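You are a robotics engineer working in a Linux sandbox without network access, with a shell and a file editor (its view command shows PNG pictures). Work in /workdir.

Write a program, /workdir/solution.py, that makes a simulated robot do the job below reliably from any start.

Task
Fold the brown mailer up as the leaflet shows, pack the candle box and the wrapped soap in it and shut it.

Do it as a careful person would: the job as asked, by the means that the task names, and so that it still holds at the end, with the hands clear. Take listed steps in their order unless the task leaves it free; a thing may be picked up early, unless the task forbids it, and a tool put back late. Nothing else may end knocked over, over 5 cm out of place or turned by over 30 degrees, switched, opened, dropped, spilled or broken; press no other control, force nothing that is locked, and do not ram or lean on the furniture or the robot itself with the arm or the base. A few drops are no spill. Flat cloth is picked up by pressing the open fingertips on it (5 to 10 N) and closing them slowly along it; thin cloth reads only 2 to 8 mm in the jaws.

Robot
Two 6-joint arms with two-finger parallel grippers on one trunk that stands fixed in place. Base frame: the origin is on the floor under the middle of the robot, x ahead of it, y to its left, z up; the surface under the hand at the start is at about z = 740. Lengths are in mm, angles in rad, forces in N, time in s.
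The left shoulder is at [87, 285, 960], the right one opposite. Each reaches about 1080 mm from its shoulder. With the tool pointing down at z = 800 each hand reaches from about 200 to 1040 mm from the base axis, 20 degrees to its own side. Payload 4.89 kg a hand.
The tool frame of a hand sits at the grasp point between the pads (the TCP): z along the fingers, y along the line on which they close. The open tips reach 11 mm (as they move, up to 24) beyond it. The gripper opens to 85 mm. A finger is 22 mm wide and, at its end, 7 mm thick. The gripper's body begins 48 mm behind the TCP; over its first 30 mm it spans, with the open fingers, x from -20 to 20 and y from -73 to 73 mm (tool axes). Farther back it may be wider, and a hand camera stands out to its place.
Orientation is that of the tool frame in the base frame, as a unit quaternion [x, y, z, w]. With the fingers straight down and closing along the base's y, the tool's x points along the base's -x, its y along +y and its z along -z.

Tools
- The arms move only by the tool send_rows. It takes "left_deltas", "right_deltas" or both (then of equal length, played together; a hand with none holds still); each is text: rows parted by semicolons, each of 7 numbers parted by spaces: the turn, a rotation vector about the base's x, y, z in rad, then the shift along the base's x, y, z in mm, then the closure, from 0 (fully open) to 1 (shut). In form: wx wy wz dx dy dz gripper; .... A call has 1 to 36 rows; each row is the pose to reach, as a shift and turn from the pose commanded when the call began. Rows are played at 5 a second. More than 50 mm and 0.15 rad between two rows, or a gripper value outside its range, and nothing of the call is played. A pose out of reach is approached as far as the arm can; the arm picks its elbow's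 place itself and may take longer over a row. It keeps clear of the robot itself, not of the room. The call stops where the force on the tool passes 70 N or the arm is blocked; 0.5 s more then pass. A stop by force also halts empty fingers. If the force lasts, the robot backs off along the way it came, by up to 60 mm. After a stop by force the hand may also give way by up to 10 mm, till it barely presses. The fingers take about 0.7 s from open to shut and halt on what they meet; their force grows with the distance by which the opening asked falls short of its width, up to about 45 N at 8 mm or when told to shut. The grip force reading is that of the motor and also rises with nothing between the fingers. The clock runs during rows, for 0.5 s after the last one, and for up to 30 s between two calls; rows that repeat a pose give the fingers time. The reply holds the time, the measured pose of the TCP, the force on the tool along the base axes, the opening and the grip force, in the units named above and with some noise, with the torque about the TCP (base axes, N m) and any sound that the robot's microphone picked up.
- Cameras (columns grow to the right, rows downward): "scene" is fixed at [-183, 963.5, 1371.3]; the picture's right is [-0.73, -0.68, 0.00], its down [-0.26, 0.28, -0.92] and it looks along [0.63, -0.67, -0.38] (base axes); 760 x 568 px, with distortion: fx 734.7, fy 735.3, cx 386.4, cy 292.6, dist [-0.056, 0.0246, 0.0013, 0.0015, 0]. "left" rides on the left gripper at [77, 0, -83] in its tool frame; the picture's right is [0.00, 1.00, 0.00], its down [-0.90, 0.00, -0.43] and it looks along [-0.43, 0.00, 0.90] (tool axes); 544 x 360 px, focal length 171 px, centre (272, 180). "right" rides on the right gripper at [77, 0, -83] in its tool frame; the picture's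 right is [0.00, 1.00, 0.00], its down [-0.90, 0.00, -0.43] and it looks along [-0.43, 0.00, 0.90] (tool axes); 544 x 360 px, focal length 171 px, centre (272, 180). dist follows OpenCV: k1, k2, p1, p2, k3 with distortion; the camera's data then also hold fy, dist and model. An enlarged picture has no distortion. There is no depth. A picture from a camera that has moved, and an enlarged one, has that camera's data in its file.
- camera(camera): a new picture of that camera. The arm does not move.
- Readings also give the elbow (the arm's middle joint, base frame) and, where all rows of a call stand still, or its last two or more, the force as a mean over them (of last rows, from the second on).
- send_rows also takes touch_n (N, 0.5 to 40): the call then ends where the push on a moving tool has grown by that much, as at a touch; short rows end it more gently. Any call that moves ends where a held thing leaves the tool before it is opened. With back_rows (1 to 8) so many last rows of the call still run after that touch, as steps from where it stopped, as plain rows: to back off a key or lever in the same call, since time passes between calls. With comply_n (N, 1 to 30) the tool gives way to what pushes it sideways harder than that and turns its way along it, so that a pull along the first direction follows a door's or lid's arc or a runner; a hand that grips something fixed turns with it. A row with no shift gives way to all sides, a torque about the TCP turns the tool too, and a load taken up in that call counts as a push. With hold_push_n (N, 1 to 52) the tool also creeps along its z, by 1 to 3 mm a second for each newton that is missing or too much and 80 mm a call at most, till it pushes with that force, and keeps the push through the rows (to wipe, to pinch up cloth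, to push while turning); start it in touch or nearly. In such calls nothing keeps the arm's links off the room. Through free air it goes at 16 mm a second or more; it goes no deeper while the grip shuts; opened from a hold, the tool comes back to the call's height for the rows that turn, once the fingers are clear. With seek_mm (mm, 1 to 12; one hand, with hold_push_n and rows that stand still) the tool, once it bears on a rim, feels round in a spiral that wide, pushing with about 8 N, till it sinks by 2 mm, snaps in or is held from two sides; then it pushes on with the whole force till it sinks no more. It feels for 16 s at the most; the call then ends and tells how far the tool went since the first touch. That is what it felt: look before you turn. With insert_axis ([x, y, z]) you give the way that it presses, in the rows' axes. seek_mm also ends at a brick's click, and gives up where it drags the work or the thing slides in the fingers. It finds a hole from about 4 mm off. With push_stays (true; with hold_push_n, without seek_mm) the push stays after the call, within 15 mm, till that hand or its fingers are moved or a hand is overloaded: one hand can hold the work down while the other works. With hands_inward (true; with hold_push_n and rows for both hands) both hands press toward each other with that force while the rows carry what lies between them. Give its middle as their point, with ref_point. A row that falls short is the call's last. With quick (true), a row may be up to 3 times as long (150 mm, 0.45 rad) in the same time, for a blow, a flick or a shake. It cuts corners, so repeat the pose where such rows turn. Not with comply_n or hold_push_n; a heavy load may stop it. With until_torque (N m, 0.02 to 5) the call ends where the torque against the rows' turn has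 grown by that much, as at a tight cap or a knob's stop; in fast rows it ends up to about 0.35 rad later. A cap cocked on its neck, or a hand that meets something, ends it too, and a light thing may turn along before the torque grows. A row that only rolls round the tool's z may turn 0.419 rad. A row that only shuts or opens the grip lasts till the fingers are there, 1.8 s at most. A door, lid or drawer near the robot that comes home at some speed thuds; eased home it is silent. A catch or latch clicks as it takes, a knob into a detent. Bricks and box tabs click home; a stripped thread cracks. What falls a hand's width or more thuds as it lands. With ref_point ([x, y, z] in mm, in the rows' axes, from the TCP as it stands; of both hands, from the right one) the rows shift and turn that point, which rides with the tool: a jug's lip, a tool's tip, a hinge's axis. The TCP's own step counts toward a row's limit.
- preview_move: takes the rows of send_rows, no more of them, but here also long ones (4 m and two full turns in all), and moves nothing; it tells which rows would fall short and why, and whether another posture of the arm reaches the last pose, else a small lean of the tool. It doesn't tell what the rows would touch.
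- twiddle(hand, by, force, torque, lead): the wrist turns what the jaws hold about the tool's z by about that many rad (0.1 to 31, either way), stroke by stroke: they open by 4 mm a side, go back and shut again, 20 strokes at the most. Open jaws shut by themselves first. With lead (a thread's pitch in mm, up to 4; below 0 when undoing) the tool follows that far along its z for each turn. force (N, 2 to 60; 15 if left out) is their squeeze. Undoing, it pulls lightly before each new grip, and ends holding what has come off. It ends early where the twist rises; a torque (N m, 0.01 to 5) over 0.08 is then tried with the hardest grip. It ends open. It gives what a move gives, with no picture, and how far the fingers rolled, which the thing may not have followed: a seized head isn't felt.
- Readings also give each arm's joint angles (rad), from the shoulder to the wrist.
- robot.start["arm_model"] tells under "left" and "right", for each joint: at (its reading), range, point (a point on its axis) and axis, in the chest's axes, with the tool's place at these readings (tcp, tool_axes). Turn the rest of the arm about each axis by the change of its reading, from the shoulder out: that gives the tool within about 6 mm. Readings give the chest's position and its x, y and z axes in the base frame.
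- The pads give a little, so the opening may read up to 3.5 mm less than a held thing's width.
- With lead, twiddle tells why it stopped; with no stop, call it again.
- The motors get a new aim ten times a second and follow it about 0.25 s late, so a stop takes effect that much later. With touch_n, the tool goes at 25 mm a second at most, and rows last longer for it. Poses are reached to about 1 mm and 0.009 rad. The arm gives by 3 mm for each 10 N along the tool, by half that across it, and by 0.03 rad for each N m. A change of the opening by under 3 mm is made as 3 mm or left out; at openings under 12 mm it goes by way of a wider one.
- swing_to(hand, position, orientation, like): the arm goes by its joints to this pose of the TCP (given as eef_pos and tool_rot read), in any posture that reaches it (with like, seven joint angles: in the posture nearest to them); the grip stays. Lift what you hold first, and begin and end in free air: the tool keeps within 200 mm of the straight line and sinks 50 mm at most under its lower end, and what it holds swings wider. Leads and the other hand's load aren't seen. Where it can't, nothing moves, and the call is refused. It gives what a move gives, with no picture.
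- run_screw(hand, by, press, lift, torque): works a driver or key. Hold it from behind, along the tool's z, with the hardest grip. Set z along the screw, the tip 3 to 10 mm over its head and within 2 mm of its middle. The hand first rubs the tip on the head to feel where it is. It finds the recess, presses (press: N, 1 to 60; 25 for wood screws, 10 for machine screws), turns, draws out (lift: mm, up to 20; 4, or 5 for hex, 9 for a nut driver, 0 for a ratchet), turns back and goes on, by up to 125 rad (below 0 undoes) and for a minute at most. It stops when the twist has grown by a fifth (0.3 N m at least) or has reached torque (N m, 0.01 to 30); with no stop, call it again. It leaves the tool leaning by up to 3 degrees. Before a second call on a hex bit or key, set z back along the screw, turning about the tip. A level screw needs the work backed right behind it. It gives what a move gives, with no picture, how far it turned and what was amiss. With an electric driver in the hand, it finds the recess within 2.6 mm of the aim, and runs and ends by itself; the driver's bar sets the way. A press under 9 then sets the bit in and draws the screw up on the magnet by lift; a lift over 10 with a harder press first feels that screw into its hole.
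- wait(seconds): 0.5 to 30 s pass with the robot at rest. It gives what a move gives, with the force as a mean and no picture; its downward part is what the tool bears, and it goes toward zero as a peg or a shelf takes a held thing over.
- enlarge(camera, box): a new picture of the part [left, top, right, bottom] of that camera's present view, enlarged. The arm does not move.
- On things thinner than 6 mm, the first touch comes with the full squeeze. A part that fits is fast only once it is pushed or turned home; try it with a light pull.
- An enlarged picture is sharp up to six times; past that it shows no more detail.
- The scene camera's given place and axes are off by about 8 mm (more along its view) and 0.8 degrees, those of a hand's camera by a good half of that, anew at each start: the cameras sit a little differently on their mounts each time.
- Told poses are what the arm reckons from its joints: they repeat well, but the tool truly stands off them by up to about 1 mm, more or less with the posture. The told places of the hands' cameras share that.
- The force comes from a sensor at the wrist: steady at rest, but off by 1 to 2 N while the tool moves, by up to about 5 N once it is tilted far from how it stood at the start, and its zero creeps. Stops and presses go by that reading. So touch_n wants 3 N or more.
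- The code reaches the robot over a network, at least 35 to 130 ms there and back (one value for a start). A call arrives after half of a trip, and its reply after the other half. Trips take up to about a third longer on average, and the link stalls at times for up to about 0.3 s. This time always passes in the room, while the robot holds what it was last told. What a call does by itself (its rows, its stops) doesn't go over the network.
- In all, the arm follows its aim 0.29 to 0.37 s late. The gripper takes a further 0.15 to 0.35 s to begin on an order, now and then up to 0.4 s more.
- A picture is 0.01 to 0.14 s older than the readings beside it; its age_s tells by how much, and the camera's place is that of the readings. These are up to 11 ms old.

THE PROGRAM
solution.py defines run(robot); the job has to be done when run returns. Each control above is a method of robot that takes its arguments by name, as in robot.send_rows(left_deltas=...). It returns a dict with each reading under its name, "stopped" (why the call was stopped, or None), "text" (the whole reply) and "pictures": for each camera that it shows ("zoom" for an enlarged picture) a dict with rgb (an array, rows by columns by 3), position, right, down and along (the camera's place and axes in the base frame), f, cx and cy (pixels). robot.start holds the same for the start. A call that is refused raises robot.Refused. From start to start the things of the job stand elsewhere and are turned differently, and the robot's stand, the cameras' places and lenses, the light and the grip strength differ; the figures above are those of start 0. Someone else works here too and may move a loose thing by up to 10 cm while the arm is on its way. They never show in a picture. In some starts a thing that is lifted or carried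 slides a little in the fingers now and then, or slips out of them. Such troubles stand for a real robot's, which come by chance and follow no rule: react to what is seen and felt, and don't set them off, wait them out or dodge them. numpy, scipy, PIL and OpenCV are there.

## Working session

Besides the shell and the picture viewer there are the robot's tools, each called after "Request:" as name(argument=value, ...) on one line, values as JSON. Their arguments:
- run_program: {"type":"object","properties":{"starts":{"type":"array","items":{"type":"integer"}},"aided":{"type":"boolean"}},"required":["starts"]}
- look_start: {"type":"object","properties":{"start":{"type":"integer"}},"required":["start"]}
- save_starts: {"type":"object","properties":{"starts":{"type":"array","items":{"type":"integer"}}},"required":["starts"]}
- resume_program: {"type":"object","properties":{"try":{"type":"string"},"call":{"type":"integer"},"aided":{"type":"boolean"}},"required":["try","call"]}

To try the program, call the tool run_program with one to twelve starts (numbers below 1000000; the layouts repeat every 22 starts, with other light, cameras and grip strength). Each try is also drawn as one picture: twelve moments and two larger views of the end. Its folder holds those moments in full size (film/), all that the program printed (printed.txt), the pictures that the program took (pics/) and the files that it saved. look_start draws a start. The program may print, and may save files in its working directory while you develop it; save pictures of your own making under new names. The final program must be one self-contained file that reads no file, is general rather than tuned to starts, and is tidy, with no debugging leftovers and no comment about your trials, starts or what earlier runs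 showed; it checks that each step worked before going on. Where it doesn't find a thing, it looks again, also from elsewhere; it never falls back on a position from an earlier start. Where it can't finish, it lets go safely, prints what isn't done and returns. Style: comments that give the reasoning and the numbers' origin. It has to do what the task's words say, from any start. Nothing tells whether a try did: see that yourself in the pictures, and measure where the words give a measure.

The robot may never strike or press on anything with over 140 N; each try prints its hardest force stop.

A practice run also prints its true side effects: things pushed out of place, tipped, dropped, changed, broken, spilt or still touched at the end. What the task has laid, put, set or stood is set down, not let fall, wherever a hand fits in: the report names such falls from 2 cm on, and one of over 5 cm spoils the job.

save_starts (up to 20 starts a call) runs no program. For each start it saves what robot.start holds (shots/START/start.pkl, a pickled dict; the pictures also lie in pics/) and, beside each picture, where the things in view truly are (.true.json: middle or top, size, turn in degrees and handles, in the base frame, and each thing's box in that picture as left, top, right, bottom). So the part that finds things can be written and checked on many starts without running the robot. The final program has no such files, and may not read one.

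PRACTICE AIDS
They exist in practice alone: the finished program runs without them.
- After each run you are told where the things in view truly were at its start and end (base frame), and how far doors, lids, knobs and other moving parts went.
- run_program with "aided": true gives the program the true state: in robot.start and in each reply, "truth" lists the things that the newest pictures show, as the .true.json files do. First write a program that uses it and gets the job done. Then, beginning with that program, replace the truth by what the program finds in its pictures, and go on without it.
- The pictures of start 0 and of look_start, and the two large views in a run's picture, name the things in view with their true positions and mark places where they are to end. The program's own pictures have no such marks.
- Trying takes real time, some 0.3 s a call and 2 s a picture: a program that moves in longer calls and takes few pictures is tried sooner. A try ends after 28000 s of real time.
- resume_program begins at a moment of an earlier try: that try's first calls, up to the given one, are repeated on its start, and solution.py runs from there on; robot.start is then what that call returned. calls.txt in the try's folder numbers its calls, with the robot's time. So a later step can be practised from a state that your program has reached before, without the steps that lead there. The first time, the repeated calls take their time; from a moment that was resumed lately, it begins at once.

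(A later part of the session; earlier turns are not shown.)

```bash
cd /workdir; wc final.py; sed -n 1,420p final.py
```

```text
 1302  8526 62686 final.py
"""Fold the brown mailer as its leaflet shows, pack the candle box and the soap in it and shut it.

The leaflet's order is kept: front and back wall, ears, double side walls, (packing,) wings and tuck flap, lid. One
hand holds the card while the other works a crease. After each step both hand cameras look at the mailer and a hinged
model is fitted to its outline: that tells where it now stands and whether the crease has taken.

Lengths are in mm, forces in N, angles in degrees. A place is (x, y, yaw) on the table, in the base frame. Most poses
are given in the mailer's frame: origin on the table under the middle of its base, x to the right, y toward the lid,
z up. The mailer is worked at a yaw of -90, with its front wall toward the robot. `side` is +1 for the right hand and
the mailer's right half, -1 for the left.

The card springs back: a crease that was bent to an angle a comes to rest near 0.55 * (a - 8). So a panel that has to
stand by itself is bent far past square.
"""
import re
from contextlib import suppress
from functools import partial
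from typing import Callable, NamedTuple

import cv2
import numpy as np
from scipy.ndimage import map_coordinates
from scipy.optimize import least_squares
from scipy.spatial.transform import Rotation

TABLE = 740.0  # height of the table top, from the robot's data
UP = np.array([0.0, 0.0, 1.0])
HAND = {1: 'right', -1: 'left'}
GOODS = {'candle box': (150, 48, 18), 'soap': (85, 52, 21)}  # measured length, width and height
TRIES = 3  # for each step


class Trouble(Exception):
    """A step did not go as planned."""


# ---- Geometry of the mailer ------------------------------------------------------------------------------------------

def unit(v):
    v = np.asarray(v, float)
    return v / np.linalg.norm(v)


def turn(axis, degrees):
    return cv2.Rodrigues(unit(axis) * np.radians(degrees))[0]


def wrapped(degrees, period=360):
    return (degrees + period / 2) % period - period / 2


def placed(points, place):
    """Points of a thing that stands at this place, in the base frame."""
    return points @ turn(UP, place[2]).T + [place[0], place[1], TABLE]


def mirrored(half):
    return half + [(-x, y) for x, y in half[::-1]]


def make_panels():
    """For each panel: its parent, a point of its crease, the crease's axis and its outline, measured on the blank.

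    A side strip has three panels: the outer wall, the wall's narrow top, and the inner wall with the locking tabs.
    """
    panels = {
        'base': (None, (0, 0), (1, 0), mirrored([(108, -61.5), (108, 61.5)])),
        'front': ('base', (0, -61.5), (-1, 0), mirrored([(105, -61.5), (105, -124)])),
        'back': ('base', (0, 61.5), (1, 0), mirrored([(105, 61.5), (105, 124.3)])),
        'lid': ('back', (0, 124.3), (1, 0), mirrored([(97, 124.3), (97, 244.1)])),
        'tuck': ('lid', (0, 244.1), (1, 0), mirrored([(92, 244.1), (92, 277), (87, 291), (73, 298)])),
    }
    ear = [(105, 63.5), (159, 63.5), (162, 66), (162, 106), (136, 119), (105, 121)]
    right = {
        'front ear': ('front', 105, [(x, -y) for x, y in ear]),
        'back ear': ('back', 105, ear),
        'outer': ('base', 108.2, [(108.2, -62.5), (171.4, -62.5), (171.4, 62.5), (108.2, 62.5)]),
        'top': ('outer', 171.4, [(171.4, -58.5), (178, -58.5), (178, 58.5), (171.4, 58.5)]),
        'inner': ('top', 178, [(178, -58.5), (238.5, -56), (238.5, 56), (178, 58.5)]),
        'wing': ('lid', 97.1, [(97.1, 126), (110, 129), (126, 140), (151, 175), (151, 215), (97.1, 236)]),
    }
    for side in (1, -1):
        for name, (parent, x, outline) in right.items():
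            parent = (parent, side) if parent in right else parent
            panels[name, side] = (parent, (side * x, 0), (0, -side), [(side * a, b) for a, b in outline])
    return panels


PANELS = make_panels()


def folded(panel, angles):
    """Rotation and shift that take a panel of the flat blank to its folded place. Creases not named are flat."""
    parent, (x, y), (ax, ay), _ = PANELS[panel]
    if parent is None:
        return np.eye(3), np.zeros(3)
    rot, shift = folded(parent, angles)
    own, pivot = turn((ax, ay, 0), angles.get(panel, 0)), np.array([x, y, 1.5])  # in the middle of the 3 mm card
    return rot @ own, shift + rot @ (pivot - own @ pivot)


def spot(panel, angles, x, y, z=1.5):
    """Where a point of the flat blank is once it is folded. z = 0 is the underside, which becomes the outside."""
    rot, shift = folded(panel, angles)
    return rot @ [x, y, z] + shift


def outward(panel, angles):
    return -folded(panel, angles)[0][:, 2]


def slab(outline, height):
    return np.array([(x, y, z) for z in (0, height) for x, y in outline], float)


def cuboid(length, width, height):
    return slab(mirrored([(length / 2, -width / 2), (length / 2, width / 2)]), height)


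SLABS = {panel: slab(outline, 3) for panel, (*_, outline) in PANELS.items()}


def mailer_solids(angles):
    """Corners of each panel, with the creases at these angles."""
    return [SLABS[panel] @ rot.T + shift for panel in PANELS for rot, shift in [folded(panel, angles)]]


# ---- Geometry of the hands -------------------------------------------------------------------------------------------

def shoulder(side):
    """Where the arm's upright first axis stands. With the tool pointing down, a hand reaches 925 from there."""
    return np.array([60.0, -side * 420])


def tip_reach(width):
    """How far the fingertips lie beyond the TCP: they swing on 57.5 mm links, from 11 when open to 24 when shut."""
    return np.sqrt(57.5 ** 2 - (width / 2 - 5.5) ** 2) - 33.0


def axes(z, x):
    z = unit(z)
    x = unit(np.asarray(x, float) - z * (z @ x))
    return np.column_stack([x, np.cross(z, x), z])


def aim(side, lean, toward, camera):
    """Axes of a hand that points down with its camera at one azimuth, and whose wrist then leans toward another.

    Azimuth 0 is the hand's own side, 90 the lid and -90 the robot. The fingers close across the camera's azimuth.
    """
    def way(azimuth):
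        return np.array([side * np.cos(np.radians(azimuth)), np.sin(np.radians(azimuth)), 0.0])

    return turn(np.cross(UP, way(toward)), lean) @ axes(-UP, way(camera))


class Pose:
    """A hand's TCP, axes and opening."""

    def __init__(self, point, rot, width):
        self.point, self.rot, self.width = np.array(point, float), rot, float(width)

    def moved(self, shift=(0, 0, 0), rot=np.eye(3), about=(0, 0, 0), width=None):
        point = rot @ (self.point - about) + about + np.asarray(shift, float)
        return Pose(point, rot @ self.rot, self.width if width is None else width)

    def backed(self, by, width=None):
        return self.moved(-by * self.rot[:, 2], width=width)

    def tip(self):
        return self.point + self.rot[:, 2] * tip_reach(self.width)


def tips_at(point, rot, width, finger=None):
    """Pose with the middle between the fingertips at point, or the inner edge of the tip that lies toward `finger`."""
    y = 0 if finger is None else np.sign(rot[:, 1] @ finger) * width / 2
    return Pose(np.asarray(point, float) - rot @ [0, y, tip_reach(width)], rot, width)


def rod_at(point, normal, rot):
    """Shut fingers whose nearest corner touches the face with this outward normal at point.

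    A finger is 22 wide and 7 thick at its end; 7 farther up its back is 15 wide and 13.2 from the pad.
    """
    x, y, z = np.asarray(normal) @ rot
    clear = max(11 * abs(x) + 7 * abs(y), 7.5 * abs(x) + 13.2 * abs(y) + 7 * z)
    return tips_at(point + clear * np.asarray(normal), rot, 0)


def finger_at(point, normal, rot, width, finger):
    """The same for one open finger, the one toward `finger`."""
    x, y, z = np.asarray(normal) @ rot
    y *= -np.sign(rot[:, 1] @ finger)
    clear = max(11 * abs(x) + max(0, 7 * y), 7.5 * abs(x) + 13.2 * y + 7 * z)
    return tips_at(point + clear * np.asarray(normal), rot, width, finger)


# ---- Pictures --------------------------------------------------------------------------------------------------------

class View:
    """A hand camera's picture, sorted by colour. `mount` corrects the camera's given place (mm) and turn (degrees)."""

    def __init__(self, picture, mount):
        self.mount = mount
        self.focal, self.centre = picture['f'], np.array([picture['cx'], picture['cy']]) - 0.5
        self.position = np.array(picture['position'], float)
        self.axes = np.column_stack([picture[k] for k in ('right', 'down', 'along')]).astype(float)
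        # Colours are log ratios to green, counted from those of the green table: that cancels brightness and cast.
        rgb = cv2.GaussianBlur(picture['rgb'].astype(np.float32), (0, 0), 0.7) + 2
        red, blue = np.log(rgb[..., 0] / rgb[..., 1]), np.log(rgb[..., 2] / rgb[..., 1])
        lit = rgb.max(axis=2) > 30
        green = lit & (red < -0.1) & (blue < -0.1)
        if green.sum() < 500:
            raise Trouble('the table is not in view')
        table_red = np.median(red[green])
        red, blue = red - table_red, blue - np.median(blue[green])
        # As (red, blue), card is (0.39, -0.12) and the soap's violet has both above 0.3. The candle box is
        # (0.36, -0.8); glare pales it to (0.33, -0.25), which card reaches only where it lies in deep shade.
        bright = rgb[..., 1] > 1.25 * np.median(rgb[green, 1])
        self.masks = {'table': lit & (red < 0.09) & (abs(blue) < 0.15),
                      'card': lit & (red > 0.27) & (-0.35 < blue) & (blue < 0.03),
                      'candle box': lit & (red > 0.2) & (blue < np.where(bright, -0.7, -1.3) * np.maximum(red, 0.32)),
                      'soap': lit & (red > 0.25) & (blue > 0.33)}
        self.borders = self.find_borders(rgb[..., 0] - np.exp(table_red + 0.17) * rgb[..., 1])

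    def find_borders(self, redness):
        """Sub-pixel points at which each thing borders on the table. Borders on the fingers tell nothing of it."""
        inside = (redness > 0).astype(np.uint8)
        points = np.argwhere(inside > cv2.erode(inside, cv2.getStructuringElement(cv2.MORPH_CROSS, (3, 3))))[::2]
        slope = np.stack(np.gradient(cv2.GaussianBlur(redness, (0, 0), 1)), axis=-1)[tuple(points.T)]
        inward = slope / (np.linalg.norm(slope, axis=1, keepdims=True) + 1e-6)

        def sample(image, t):
            return map_coordinates(image.astype(np.float32), (points + t * inward).T, order=1)

        # The area under the profile across a blurred edge tells where the sharp one lies.
        profile = np.array([sample(redness, t) for t in np.arange(-3, 2.6, 0.5)])
        share = np.clip((profile - profile[0]) / np.maximum(profile[-1] - profile[0], 1), 0, 1)
        exact = points + (2.75 - 0.5 * share.sum(axis=0))[:, None] * inward
        beside_table = sample(self.masks['table'], -3) * sample(self.masks['table'], -4.5) > 0.5
        near = {name: sample(cv2.dilate(self.masks[name].astype(np.uint8), np.ones((5, 5))), 1) > 0 for name in GOODS}
        near['card'] = (sample(self.masks['card'], 2.5) > 0.5) & ~np.any(list(near.values()), axis=0)
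        return {name: exact[beside_table & chosen, ::-1] for name, chosen in near.items()}

    def camera(self):
        return self.position + self.axes @ self.mount[:3], self.axes @ cv2.Rodrigues(np.radians(self.mount[3:]))[0]

    def pixels(self, points):
        position, rot = self.camera()
        seen = (points - position) @ rot
        return self.centre + self.focal * seen[..., :2] / np.maximum(seen[..., 2:], 10)

    def shows(self, image, points):
        """Value of an image at these points in the room; 0 where they are out of view."""
        column, row = np.moveaxis(np.rint(self.pixels(points)).astype(int), -1, 0)
        return np.pad(image, 1)[np.clip(row + 1, 0, image.shape[0] + 1), np.clip(column + 1, 0, image.shape[1] + 1)]

    def on_plane(self, pixels, z):
        position, rot = self.camera()
        rays = np.c_[(pixels - self.centre) / self.focal, np.ones(len(pixels))] @ rot.T
        return position + rays * ((z - position[2]) / np.minimum(rays[:, 2:], -0.05))

    def misfit(self, name, solids):
        """How far (px) each border point of a thing lies outside the outline of these convex solids."""
        gaps = np.full(len(self.borders[name]), np.inf)
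        for corners in np.split(self.pixels(np.vstack(solids)), np.cumsum([len(s) for s in solids[:-1]], dtype=int)):
            hull = corners[cv2.convexHull(corners.astype(np.float32), returnPoints=False)[:, 0]]
            along = np.roll(hull, -1, axis=0) - hull
            normals = along[:, ::-1] * [1, -1] / np.linalg.norm(along, axis=1, keepdims=True)
            gaps = np.minimum(gaps, (self.borders[name] @ normals.T - (hull * normals).sum(axis=1)).max(axis=1))
        return gaps


def misfits(views, name, solids, place):
    solids = [placed(s, place) for s in solids]
    return np.concatenate([view.misfit(name, solids) for view in views])


def refine(misfit, guess, spread):
    """Least squares on border points, of which some belong to other things: the tolerance narrows from 4 px to 1.

    `spread` says how far each value is likely to be from its guess; what the pictures don't show stays there.
    """
    def residuals(x, scale):
        gaps = misfit(x)
        return np.r_[gaps / np.hypot(1, gaps / scale), (x - guess) / spread]

    guess = values = np.array(guess, float)
    for scale in (4, 1):
        values = least_squares(residuals, values, args=(scale,), x_scale=spread, xtol=1e-5, ftol=1e-4, max_nfev=25).x
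    return values


def find_good(views, name, floor=0):
    """Place of a good that lies this high above the table, from the view that shows it largest; or None."""
    length, width, height = GOODS[name]
    solid = cuboid(length, width, height) + floor * UP
    most, best = 0, None
    for view in views:
        mask = cv2.morphologyEx(view.masks[name].astype(np.uint8), cv2.MORPH_CLOSE, np.ones((5, 5)))
        for contour in cv2.findContours(mask, cv2.RETR_EXTERNAL, cv2.CHAIN_APPROX_NONE)[0]:
            outline = view.on_plane(contour[:, 0], TABLE + floor + height / 2)[:, :2]
            (x, y), (a, b), yaw = cv2.minAreaRect(outline.astype(np.float32))
            # A blob counts if it is within the arms' range and of about the right size.
            if x < 1150 and abs(y) < 620 and 0.6 < max(a, b) / length < 1.6 and 0.5 < min(a, b) / width < 2:
                guess = (x, y, yaw if a > b else yaw + 90)
                place = refine(partial(misfits, [view], name, [solid]), guess, np.full(3, 15.0))
                # A good that is half hidden fits in wrong places too, so model and blob must cover each other.
                model, blob = (cv2.convexHull(points.astype(np.float32))
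                               for points in (view.pixels(placed(solid, place)), contour))
                shared = cv2.intersectConvexConvex(model, blob)[0]
                if shared > max(most, 0.7 * cv2.contourArea(model), 0.7 * cv2.contourArea(blob)):
                    most, best = shared, place
    return best


def find_edge(views):
    """The table's front edge, which runs square to x: where the green begins. Blur puts it about 6 too far."""
    xs = np.arange(300, 800, 2.0)
    cells = np.stack(np.meshgrid(xs, np.arange(-400, 401, 10), TABLE), axis=-1)[:, :, 0]
    green = np.mean([view.shows(view.masks['table'], cells) for view in views], axis=(0, 1))
    return xs[np.argmax(green > green.max() / 3)]


def search(views, solids, middle, span, step):
    """The few places on a grid at which the solids lie most on card and least on the table: the peaks over yaw."""
    mix = np.random.default_rng(0).dirichlet
    points = np.vstack([mix(np.full(len(s), 0.1), 16) @ s for s in solids])  # 16 a panel, most of them near its rim
    xs, ys, yaws = (np.arange(m - s, m + s + 1, d) for m, s, d in zip(middle, span, step))
    shifts = np.stack(np.meshgrid(xs, ys, 0), axis=-1).reshape(-1, 1, 3)
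    images = [view.masks['card'] - 1.0 * view.masks['table'] for view in views]
    scores = np.array([sum(view.shows(image, placed(points, (0, 0, yaw)) + shifts).mean(axis=1)
                           for view, image in zip(views, images)) for yaw in yaws])
    best = np.pad(scores.max(axis=1), 1, constant_values=-np.inf)
    peaks = np.flatnonzero((best[1:-1] >= best[:-2]) & (best[1:-1] > best[2:]) & (best[1:-1] > best.max() - 0.3))
    return [(*shifts[scores[k].argmax(), 0, :2], yaws[k]) for k in peaks]


def cost(views, place, angles):
    """How badly the mailer's model fits; points more than 3 px off count alike."""
    return np.minimum(misfits(views, 'card', mailer_solids(angles), place) ** 2, 9).sum()


def seen_well(views, place, angles):
    """Whether most of the card's border near the model lies on it, within the 5 px that a camera's mount may cause."""
    gaps = abs(misfits(views, 'card', mailer_solids(angles), place))
    return np.sum(gaps < 5) > max(120, 0.65 * np.sum(gaps < 25))


def fit_mailer(views, angles, place):
    """Place and crease angles that bring the model's outline onto the card's."""
    hinges = list(angles)
    x = refine(lambda x: misfits(views, 'card', mailer_solids(dict(zip(hinges, x[3:]))), x[:3]),
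               [*place, *angles.values()], np.array([30, 30, 15] + [4] * len(hinges)))
    return x[:3], dict(zip(hinges, x[3:]))


def find_mailer(views, angles, middle, span, step):
    fits = [fit_mailer(views, angles, place) for place in search(views, mailer_solids(angles), middle, span, step)]
    return min(fits, key=lambda fit: cost(views, *fit))


def measure_creases(views, angles, expected, place):
    """Find the mailer near its last place, and try each crease in question through its whole range."""
    place, angles = find_mailer(views, angles, place, (120, 120, 42), (12, 12, 6))  # things are moved by 100 at most
    for hinge, wanted in expected.items():
        angles[hinge] = min(range(-40, 121, 5),
                            key=lambda a: cost(views, place, {**angles, hinge: a}) + ((a - wanted) / 8) ** 2)
    return fit_mailer(views, angles, place)


# ---- The robot -------------------------------------------------------------------------------------------------------

class Job:
    """The robot's hands and cameras, and what is known about the things."""

    def __init__(self, robot):
        self.robot, self.reading = robot, robot.start
        self.told = {side: self.measured(side) for side in HAND}  # commanded poses, from which rows count
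        self.mounts = {side: np.zeros(6) for side in HAND}
        self.views = []  # the last pair of pictures
        self.place, self.angles = np.zeros(3), {}  # of the mailer; the base frame serves until it is found
        self.goods = {}  # their places
        self.edge = None  # x of the table's front edge
        self.load = None  # hand, name and grip of the good that is being carried
        self.holder = None  # the hand that holds the card down
        self.clicked = False

    def read(self, side, name):
        return self.reading[f'{HAND[side]}_{name}']

    def measured(self, side):
        width = self.read(side, 'grip_width')
        rot = Rotation.from_quat(self.read(side, 'tool_rot')).as_matrix()
        return Pose(self.read(side, 'eef_pos'), rot, 0 if width < 12 else min(85, width))

    def resync(self, side):
        self.told[side] = self.measured(side).moved(width=self.told[side].width)

    def at(self, side, place=None):
        """The commanded pose in the mailer's frame, or in that of `place`."""
        x, y, yaw = self.place if place is None else place
        return self.told[side].moved((-x, -y, -TABLE)).moved(rot=turn(UP, -yaw))

    def height(self, side):
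        return self.measured(side).tip()[2] - TABLE

    def push(self, side):
        return self.read(side, 'ft_force')[2]

    def holds(self, side, name):
        """The pads give, so the opening may read 3.5 less than the good's width."""
        return abs(self.read(side, 'grip_width') - GOODS[name][1]) < 4 and self.read(side, 'gripper_force') > 5

    def view(self, side):
        return View(self.robot.camera(camera=HAND[side])['pictures'][HAND[side]], self.mounts[side])

    def rows(self, side, path, step):
        """Poses from the commanded one through the path, at most `step` and 0.14 rad apart (0.15 is the limit)."""
        # A hand that bears no load stands where it is told, to 1 mm. If not, the record of that is out of date.
```

```bash
cd /workdir; sed -n 420,860p final.py
```

```text
        # A hand that bears no load stands where it is told, to 1 mm. If not, the record of that is out of date.
        if (np.linalg.norm(self.read(side, 'ft_force')) < 3
                and np.linalg.norm(self.measured(side).point - self.told[side].point) > 2.5):
            self.resync(side)
        rows = [self.told[side]]
        for b in path:
            a = rows[-1]
            swing = Rotation.from_matrix(b.rot @ a.rot.T).as_rotvec()
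            count = int(max(np.linalg.norm(b.point - a.point) / step, np.linalg.norm(swing) / 0.14)) + 1
            rows += [Pose(a.point + k * (b.point - a.point), cv2.Rodrigues(k * swing)[0] @ a.rot,
                          a.width + k * (b.width - a.width)) for k in np.arange(1, count + 1) / count]
        return rows[1:]

    def deltas(self, side, rows):
        a = self.told[side]
        numbers = [(*Rotation.from_matrix(b.rot @ a.rot.T).as_rotvec(), *(b.point - a.point),
                    np.clip(1 - b.width / 85, 0, 1)) for b in rows]
        return ';'.join(' '.join(f'{v:.4f}' for v in row) for row in numbers)

    def send(self, rows, options):
        """Play as many of the rows as a call takes (36), and see that nothing has been lost on the way."""
        try:
            self.reading = self.robot.send_rows(
                **{f'{HAND[side]}_deltas': self.deltas(side, own[:36]) for side, own in rows.items()}, **options)
        except self.robot.Refused as refusal:
            raise Trouble(f'the move was refused ({refusal})') from refusal
        text, stopped = self.reading['text'], self.reading['stopped']
        self.clicked |= 'click' in text
        stop = re.search(r'(?:stopped in|as far as the arm can:) row (\d+).*', text)
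        short = re.findall(r'short by ([\d.]+) mm and ([\d.]+) rad', text)
        played = min(int(stop[1]) if stop else 36, *map(len, rows.values()))
        for side, own in rows.items():
            self.told[side] = own[played - 1]
            if stopped or short or 'hold_push_n' in options:
                self.resync(side)
        if self.load and not self.holds(*self.load[:2]):
            raise Trouble(f'the {self.load[1]} has slipped out of the fingers')
        if self.holder and self.push(self.holder) < 12:
            raise Trouble('the holding hand has lost the card')
        if stop and 'as much as was asked' in stop[0]:
            return played, True
        if stop and 'held thing left' in stop[0]:
            played -= 1  # also said when a push on the card ends; a real loss has been caught above
        elif stopped:
            raise Trouble(stopped)
        if any(float(mm) > 15 or float(rad) > 0.2 for mm, rad in short):
            raise Trouble('a pose is out of reach')
        return played, False

    def go(self, paths, step=45, hold=0, place=None, **options):
        """Move the hands along paths given in the mailer's frame, or in that of `place`. Tells if a touch ended it.

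        `step` is the way for each row of 0.2 s, and `hold` the number of rows for which the last pose is repeated.
        """
        x, y, yaw = self.place if place is None else place
        paths = {side: [pose.moved((x, y, TABLE), turn(UP, yaw)) for pose in path + path[-1:] * hold]
                 for side, path in paths.items()}
        if self.holder in paths:
            self.holder = None
        while any(paths.values()):
            rows = {side: self.rows(side, path, step) for side, path in paths.items()}
            count = max(map(len, rows.values()))
            rows = {side: own + own[-1:] * (count - len(own)) for side, own in rows.items()}
            played, touched = self.send(rows, options)
            if touched:
                return True
            paths = {side: own[played:] for side, own in rows.items()}
        return False


# ---- Looking ---------------------------------------------------------------------------------------------------------

def standby(side):
    """Beside the mailer and above its reach, with the camera looking across it at a slant."""
    return tips_at([side * 290, -30, 210], aim(side, 15, 0, -90), 85)


def overviews(job):
    """Pairs of pictures of the whole table, from ever other places."""
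    for x, y in ((680, 190), (740, 340), (600, 260)):
        job.go({s: [tips_at([s * y, 0, 290], aim(s, 10, 90, -90), 85)] for s in HAND}, hold=1, place=(x, 0, -90))
        job.views = [job.view(side) for side in HAND]
        yield job.views


def seek_good(job, name):
    for views in overviews(job):
        place = find_good(views, name)
        if place is not None:
            return place
    raise Trouble(f'the {name} is not to be seen')


def seek_mailer(job):
    for views in overviews(job):
        place, angles = find_mailer(views, job.angles, (750, 0, 0), (300, 400, 175), (20, 20, 10))  # all within reach
        if seen_well(views, place, angles):
            return place
    raise Trouble('the mailer is not to be seen')


def survey(job):
    job.place = seek_mailer(job)
    job.edge = find_edge(job.views)
    for name in GOODS:
        place = find_good(job.views, name)
        job.goods[name] = seek_good(job, name) if place is None else place


def calibrate(job):
    """Find how the cameras sit on the hands, with the flat blank as the target.

    The mounts are off by about 5 mm and 0.5 degrees, and the folds need 2 mm. Views with the wrists turned far
    apart tell the mounts' errors from that of the blank's place.
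    """
    views = []
    for point, tilt in (((190, 60, 230), (8, 180, 20)), ((150, -90, 250), (20, 0, -150)),
                        ((290, -30, 210), (15, 0, -90))):
        job.go({s: [tips_at(np.multiply(point, (s, 1, 1)), aim(s, *tilt), 85)] for s in HAND}, hold=1)
        views += [job.view(side) for side in HAND]

    def misfit(x):
        job.mounts[1][:], job.mounts[-1][:] = x[3:9], x[9:]  # the views share these arrays
        return misfits(views, 'card', mailer_solids({}), x[:3])

    x = refine(misfit, [*job.place, *np.zeros(12)], np.array([30, 30, 15] + [5, 5, 5, 0.5, 0.5, 0.5] * 2))
    job.mounts[1][:], job.mounts[-1][:] = x[3:9], x[9:]
    job.place, job.edge = x[:3], find_edge(views[-2:])


def look(job, expected):
    """Find the mailer anew and measure the creases that were just worked, which should be at the expected angles."""
    before = {**dict.fromkeys(expected, 0), **job.angles}
    job.angles = {**before, **expected}
    if 'lid' in before:  # once it is up, any touch may have bent it
        expected = {'lid': before['lid'], **expected}
    for _ in range(2):
        job.go({side: [standby(side)] for side in HAND}, hold=1, place=(*job.place[:2], -90))
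        job.views = views = [job.view(side) for side in HAND]
        # A fit that begins with the wrong shape can stay wrong, so one begins from the shape before the step.
        taken, unchanged = (measure_creases(views, angles, expected, job.place) for angles in (job.angles, before))
        fit = unchanged if cost(views, *unchanged) < 0.7 * cost(views, *taken) else taken
        if seen_well(views, *fit):
            job.place, job.angles = fit
            return
        job.place = seek_mailer(job)
    raise Trouble('the mailer does not look as it should')


# ---- Holding the card ------------------------------------------------------------------------------------------------

def press_pose(side, x, y, width, lean=5, toward=-90, camera=-90):
    """Fingertips with their lowest edge on the flat card."""
    pose = tips_at([side * x, y, 3], aim(side, lean, toward, camera), width)
    return pose.moved(UP * 11 * abs(pose.rot[2, 0]))


def bear_down(job, side, pose):
    """Press until the hand moves again. A fresh crease takes 0.3 N m, 5 N at a wall's top; 32 N outweigh that."""
    job.go({side: [pose]}, hold=9, hold_push_n=32, push_stays=True, insert_axis=[0, 0, -1])
    if job.push(side) < 20 or abs(job.height(side) - pose.tip()[2]) > 8:
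        raise Trouble('the holding hand has missed the card')
    job.holder = side


def hold_down(job, side, pose):
    job.go({side: [pose.moved(UP * 90), pose.moved(UP * 12), pose.moved(UP * 3)]})
    bear_down(job, side, pose)


def let_up(job, side, height=100):
    """The first 20 only unload the arm, which gives by 4 for each 10 N."""
    job.go({side: [job.at(side).moved(UP * 20)]}, step=8)
    job.go({side: [job.at(side).moved(UP * height)]})


def hold_rim(job, side):
    """Hold the finished tray by both fingertips on top of a side wall, which spans x = 101.5 to 110.

    The fingers stay outside x = 101, where the lid's wing passes. The lean keeps the hand's body clear of the lid,
    and is well short of the 29 degrees at which the pads slide on card.
    """
    pose = tips_at([side * 111.5, -18, 65], aim(side, 17, 0, 0), 60)
    job.go({side: [pose.backed(70), pose.backed(5)]})
    bear_down(job, side, pose)


def leave_rim(job, side):
    job.go({side: [job.at(side).moved(UP * 20)]}, step=8)
    job.go({side: [job.at(side).backed(70)]})


def check_pinch(job, side):
    """One layer of card reads about 3."""
    if not 1.2 < job.read(side, 'grip_width') < 7:
        raise Trouble('the fingers have missed the card')


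def grip_front(job, side):
    """Pinch the front wall from above, beside its thumb notch, and set it upright. It may lean out by 25 degrees."""
    def pose(y, width):
        return tips_at([side * 45, y, 38], aim(side, 25, 0, 0), width)

    job.go({side: [pose(-66, 60).backed(100), pose(-66, 60)]})
    job.go({side: [pose(-62, 0)]}, hold=5)
    check_pinch(job, side)
    job.go({side: [pose(-61.5, 0).moved(-2 * UP)]}, hold=1)  # 2 down keep the base on the table


def let_go(job, side):
    pose = job.at(side)
    job.go({side: [pose.moved(width=40)]}, hold=3)
    job.go({side: [pose.backed(90, 40)]})


def drag(job, side, place):
    """Draw the mailer to a place by its front wall."""
    job.go({side: [standby(side)]})  # if it stands askew, this brings the hand round in front of the lid
    grip_front(job, side)
    grip = job.at(side)
    job.place = place
    job.go({side: [grip]}, step=15, hold=1)
    let_go(job, side)
    look(job, {})


def centre(job):
    """Keep the mailer between the arms: well on the table, but no farther out than they reach over it."""
    wanted = np.array([min(job.edge + 170, 680), 0, -90])
    if np.linalg.norm(job.place[:2] - wanted[:2]) > 25 or abs(wrapped(job.place[2] - wanted[2])) > 8:
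        drag(job, -1, wanted)


# ---- Handling the goods ----------------------------------------------------------------------------------------------

# Height of the underside, and y, of each good in the mailer. Side by side they would leave no room for the fingers,
# so the soap goes on the candle box: 42 high under a lid at 62. The offsets keep the hand clear of the open lid.
STACK = {'candle box': (3, -4), 'soap': (21, -6)}


def grasp_frame(place):
    """The hand for a good, and the good's place with that of its two yaws which keeps the wrist mid-range."""
    side = 1 if place[1] < 0 else -1
    easy = -90 - side * 45
    return side, np.array([place[0], place[1], easy + wrapped(place[2] - easy, 180)])


def grasp(name, side, place, width):
    """Pose across a good's width, in its frame, with the fingertips 11 below its top and 3 or more over the table.

    Near the end of its reach the wrist leans toward the shoulder, which gains 4.5 a degree. It leans mainly along
    the good, since that keeps the pads flat on it.
    """
    home = turn(UP, -place[2])[:2, :2] @ (shoulder(side) - place[:2])
    way = unit(home) * [16, 1]
    lean = way * max(np.linalg.norm(home) - 905, 0) / 4.5 / (way @ unit(home))
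    lean = np.clip(lean, (-28, -9), (28, 9))
    rot = cv2.Rodrigues(np.radians([-lean[1], lean[0], 0]))[0] @ aim(side, 0, 0, 0)
    return tips_at([0, 0, max(GOODS[name][2] - 11, 3 + abs(rot[2, :2]) @ [11, 47])], rot, width)


def outline_in_mailer(job, name):
    corners = placed(cuboid(*GOODS[name]), job.goods[name])
    return ((corners - [*job.place[:2], 0]) @ turn(UP, job.place[2]))[:, :2]


def lies_inside(job, name):
    """Within the walls, with 7 to spare for the error of seeing."""
    return (abs(outline_in_mailer(job, name)) < (108, 68)).all()


def make_room(job, name):
    """Draw the tray away from a good that lies too near it for the open hand."""
    x, y = outline_in_mailer(job, name).mean(axis=0)
    if abs(x) < 230 and abs(y) < 200:
        side = -1 if x > 0 else 1
        shift = turn(UP, job.place[2]) @ [side * min(260 - abs(x), 140), 0, 0]
        drag(job, side, job.place + [*shift[:2], 0])


def take(job, name):
    """Grip a good across its width; returns the hand and the grip in the good's frame.

    The good may have been moved, so the hand looks again from just above it, each time from another point, and
    feels its way down.
    """
    for shift in (0, -25, 20, 0):
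        if ('outer', -1) in job.angles:  # the tray is finished
            make_room(job, name)
        side, place = grasp_frame(job.goods[name])
        job.go({side: [grasp(name, side, place, 85).moved((shift, shift, 120))]}, hold=1, place=place)
        seen = find_good([job.view(side)], name)
        job.goods[name] = seek_good(job, name) if seen is None else seen
        if seen is None or np.linalg.norm(seen[:2] - place[:2]) > 30:
            continue
        job.goods[name] = place = np.array([*seen[:2], place[2] + wrapped(seen[2] - place[2], 180)])
        grip = grasp(name, side, place, GOODS[name][1] - 2)  # squeezes with about 17 N, gently enough for a carton
        wide = grasp(name, side, place, 80)
        job.go({side: [wide.moved(UP * 22)]}, step=30, place=place)
        if not job.go({side: [wide]}, step=5, place=place, touch_n=5):
            job.go({side: [grasp(name, side, place, grip.width + 6)] * 3 + [grip]}, hold=4, place=place)
            if job.holds(side, name):
                job.load = side, name, grip
                return side, grip
        job.go({side: [wide.moved(UP * 10)]}, hold=3, place=place)
    raise Trouble(f'no grip on the {name}')


def set_down(job, side, grip, place):
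    """Lower a good until it touches, and open just far enough to leave it."""
    job.load = None
    job.go({side: [grip]}, step=4, hold=1, place=place, touch_n=4)
    pose = job.at(side, place).moved(width=grip.width + 8)
    job.go({side: [pose]}, hold=3, place=place)
    job.go({side: [pose.moved(UP * 100)]}, step=15, place=place)


def move_good(job, name, target):
    side, grip = take(job, name)
    place = np.array([*target, job.goods[name][2]])
    job.go({side: [grip.moved(UP * 25)]}, step=10, place=job.goods[name])
    job.go({side: [grip.moved(UP * 25), grip.moved(UP * 10)]}, step=25, place=place)
    set_down(job, side, grip, place)
    job.goods[name] = place


def pack(job, name):
    """Lay a good in the mailer and see that it is there. It is carried low, and lifted only to pass the 66 rim."""
    floor, y = STACK[name]
    centre(job)
    side = 1
    if not lies_inside(job, name):
        side, grip = take(job, name)
        job.go({side: [grip.moved(UP * 40)]}, step=15, place=job.goods[name])
        way = ((270, 40), (200, 80), (0, 80), (0, floor + 15))
        job.go({side: [grip.moved((side * x, y, z)) for x, z in way]}, step=20)
        set_down(job, side, grip.moved((0, y, floor + 3)), job.place)
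    above = tips_at([0, -10, 130], aim(side, 0, 0, 0), 55)
    job.go({side: [above]}, hold=1)
    seen = find_good([job.view(side)], name, floor)
    job.go({side: [above.moved((side * 190, -10, 20))]})
    job.goods[name] = seek_good(job, name) if seen is None else seen
    if not lies_inside(job, name):
        raise Trouble(f'the {name} does not lie in the mailer')


# ---- Sliding the blank to the table's edge ---------------------------------------------------------------------------

# Points on the outer panels. A press there grips the card at that point alone, so that two of them can turn it.
PRESS_SPOTS = np.array([(x, y, 0) for x, y in mirrored(
    [(60, -100), (135, -88), (140, 0), (208, 0), (135, 88), (120, 185), (50, 268)])])


def slides(place, edge):
    """Places through which the blank is slid, with at most 60 degrees of turn for each touch-down.

    At the last one the base lies on the table and most of the front wall overhangs, so a finger can get under it.
    """
    twist = wrapped(-90 - place[2])
    count = int(abs(twist) / 60) + 1
    return [np.array([edge + (72 if k == count else 120), 0, place[2] + twist * k / count])
            for k in range(1, count + 1)]


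def aligned(job):
    return abs(job.place[0] - job.edge - 74) < 11 and abs(job.place[1]) < 30 and abs(wrapped(job.place[2] + 90)) < 4


def clear_the_way(job):
    """Move a good aside if the blank would sweep it or it lies where the hands will work."""
    cell = 5
    cells = np.stack(np.meshgrid(np.arange(0, 1200, cell), np.arange(-800, 800, cell), TABLE), axis=-1)[:, :, 0]

    def covered(solids, places):
        image = np.zeros(cells.shape[:2], np.uint8)
        for place in places:
            for solid in solids:
                corners = np.rint((placed(solid, place) - cells[0, 0])[:, :2] / cell).astype(np.int32)
                cv2.fillConvexPoly(image, cv2.convexHull(corners), 1)
        return image > 0

    stops = [job.place] + slides(job.place, job.edge)
    needed = covered(mailer_solids({}), [p for a, b in zip(stops, stops[1:]) for p in np.linspace(a, b, 15)])
    needed |= abs(cells[..., 1]) < 330  # half the blank's width and a hand
    bare = np.any([view.shows(view.masks['table'], cells) for view in job.views], axis=0)
    for name, (length, width, height) in GOODS.items():
        side, place = grasp_frame(job.goods[name])
        if not (covered([cuboid(length + 30, width + 30, height)], [place]) & needed).any():
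            continue
        # The nearest bare place with 30 to spare all round, on the hand's own side and easily reached.
        room = cv2.distanceTransform((bare & ~needed).astype(np.uint8), cv2.DIST_L2, 5) * cell
        reach = np.linalg.norm(cells[..., :2] - shoulder(side), axis=-1)
        merit = np.minimum(room, length / 2 + 30) - 0.03 * np.linalg.norm(cells[..., :2] - place[:2], axis=-1)
        merit[(reach > 850) | (side * cells[..., 1] > 0)] = -np.inf
        move_good(job, name, cells[np.unravel_index(merit.argmax(), merit.shape)][:2])


def slide_blank(job):
    """Press on the two spots that stay farthest apart, on the table and within reach, and slide to the next stop."""
    start, end = job.place, slides(job.place, job.edge)[0]
    way = np.linspace(start, end, 12)
    tracks = np.array([placed(PRESS_SPOTS, place)[:, :2] for place in way])
    fit = {s: ((tracks[..., 0] > job.edge + 20) & (np.linalg.norm(tracks - shoulder(s), axis=-1) < 970)).all(axis=0)
           for s in HAND}
    apart = (tracks[:, :, None, 1] - tracks[:, None, :, 1]).min(axis=0) * np.outer(fit[-1], fit[1])
    if apart.max() < 130:  # a hand's width
        raise Trouble('the hands cannot both get on the blank')
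    spots = dict(zip((-1, 1), PRESS_SPOTS[list(np.unravel_index(apart.argmax(), apart.shape))]))
    across = turn(UP, -90 - (start[2] + end[2]) / 2)
    tips = {s: press_pose(s, 0, 0, 0, 18, -50).moved(spots[s], across) for s in HAND}
    job.go({s: [tips[s].moved(UP * 110)] for s in HAND})
    job.go({s: [tips[s].moved(UP * 30)] for s in HAND}, step=30)
    job.go({s: [tips[s].moved(UP * -5)] for s in HAND}, step=6, hold=2)  # 5 too deep make about 12 N
    job.go({s: [tips[s].moved((x, y, -5), turn(UP, yaw)) for x, y, yaw in way] for s in HAND},
           step=15, hold=1, place=(0, 0, 0))
    job.place = end
    job.go({s: [tips[s].moved(UP * 15), tips[s].moved(UP * 60)] for s in HAND}, step=10)


def align(job):
    for _ in range(6):
        clear_the_way(job)
        if aligned(job):
            return
        slide_blank(job)
        look(job, {})
    raise Trouble('the blank does not come to the edge')


# ---- Front and back wall (leaflet, picture 2) ------------------------------------------------------------------------

def pinch_front(angle, width, radius=36, off=0):
    """Left fingers astride the front wall's free edge; the wrist is turned out by 18 degrees for reach."""
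    rot, _ = folded('front', {'front': angle})
    point = spot('front', {'front': angle}, -45, -61.5 - radius, 1.5 + off)
    return tips_at(point, axes(rot[:, 1] + [0.32, 0, 0], [-1, 0, 0]), width)


def fold_front(job):
    """Lift the overhanging wall on the lower finger, pinch it and bend it over; it springs back to about 76."""
    align(job)
```

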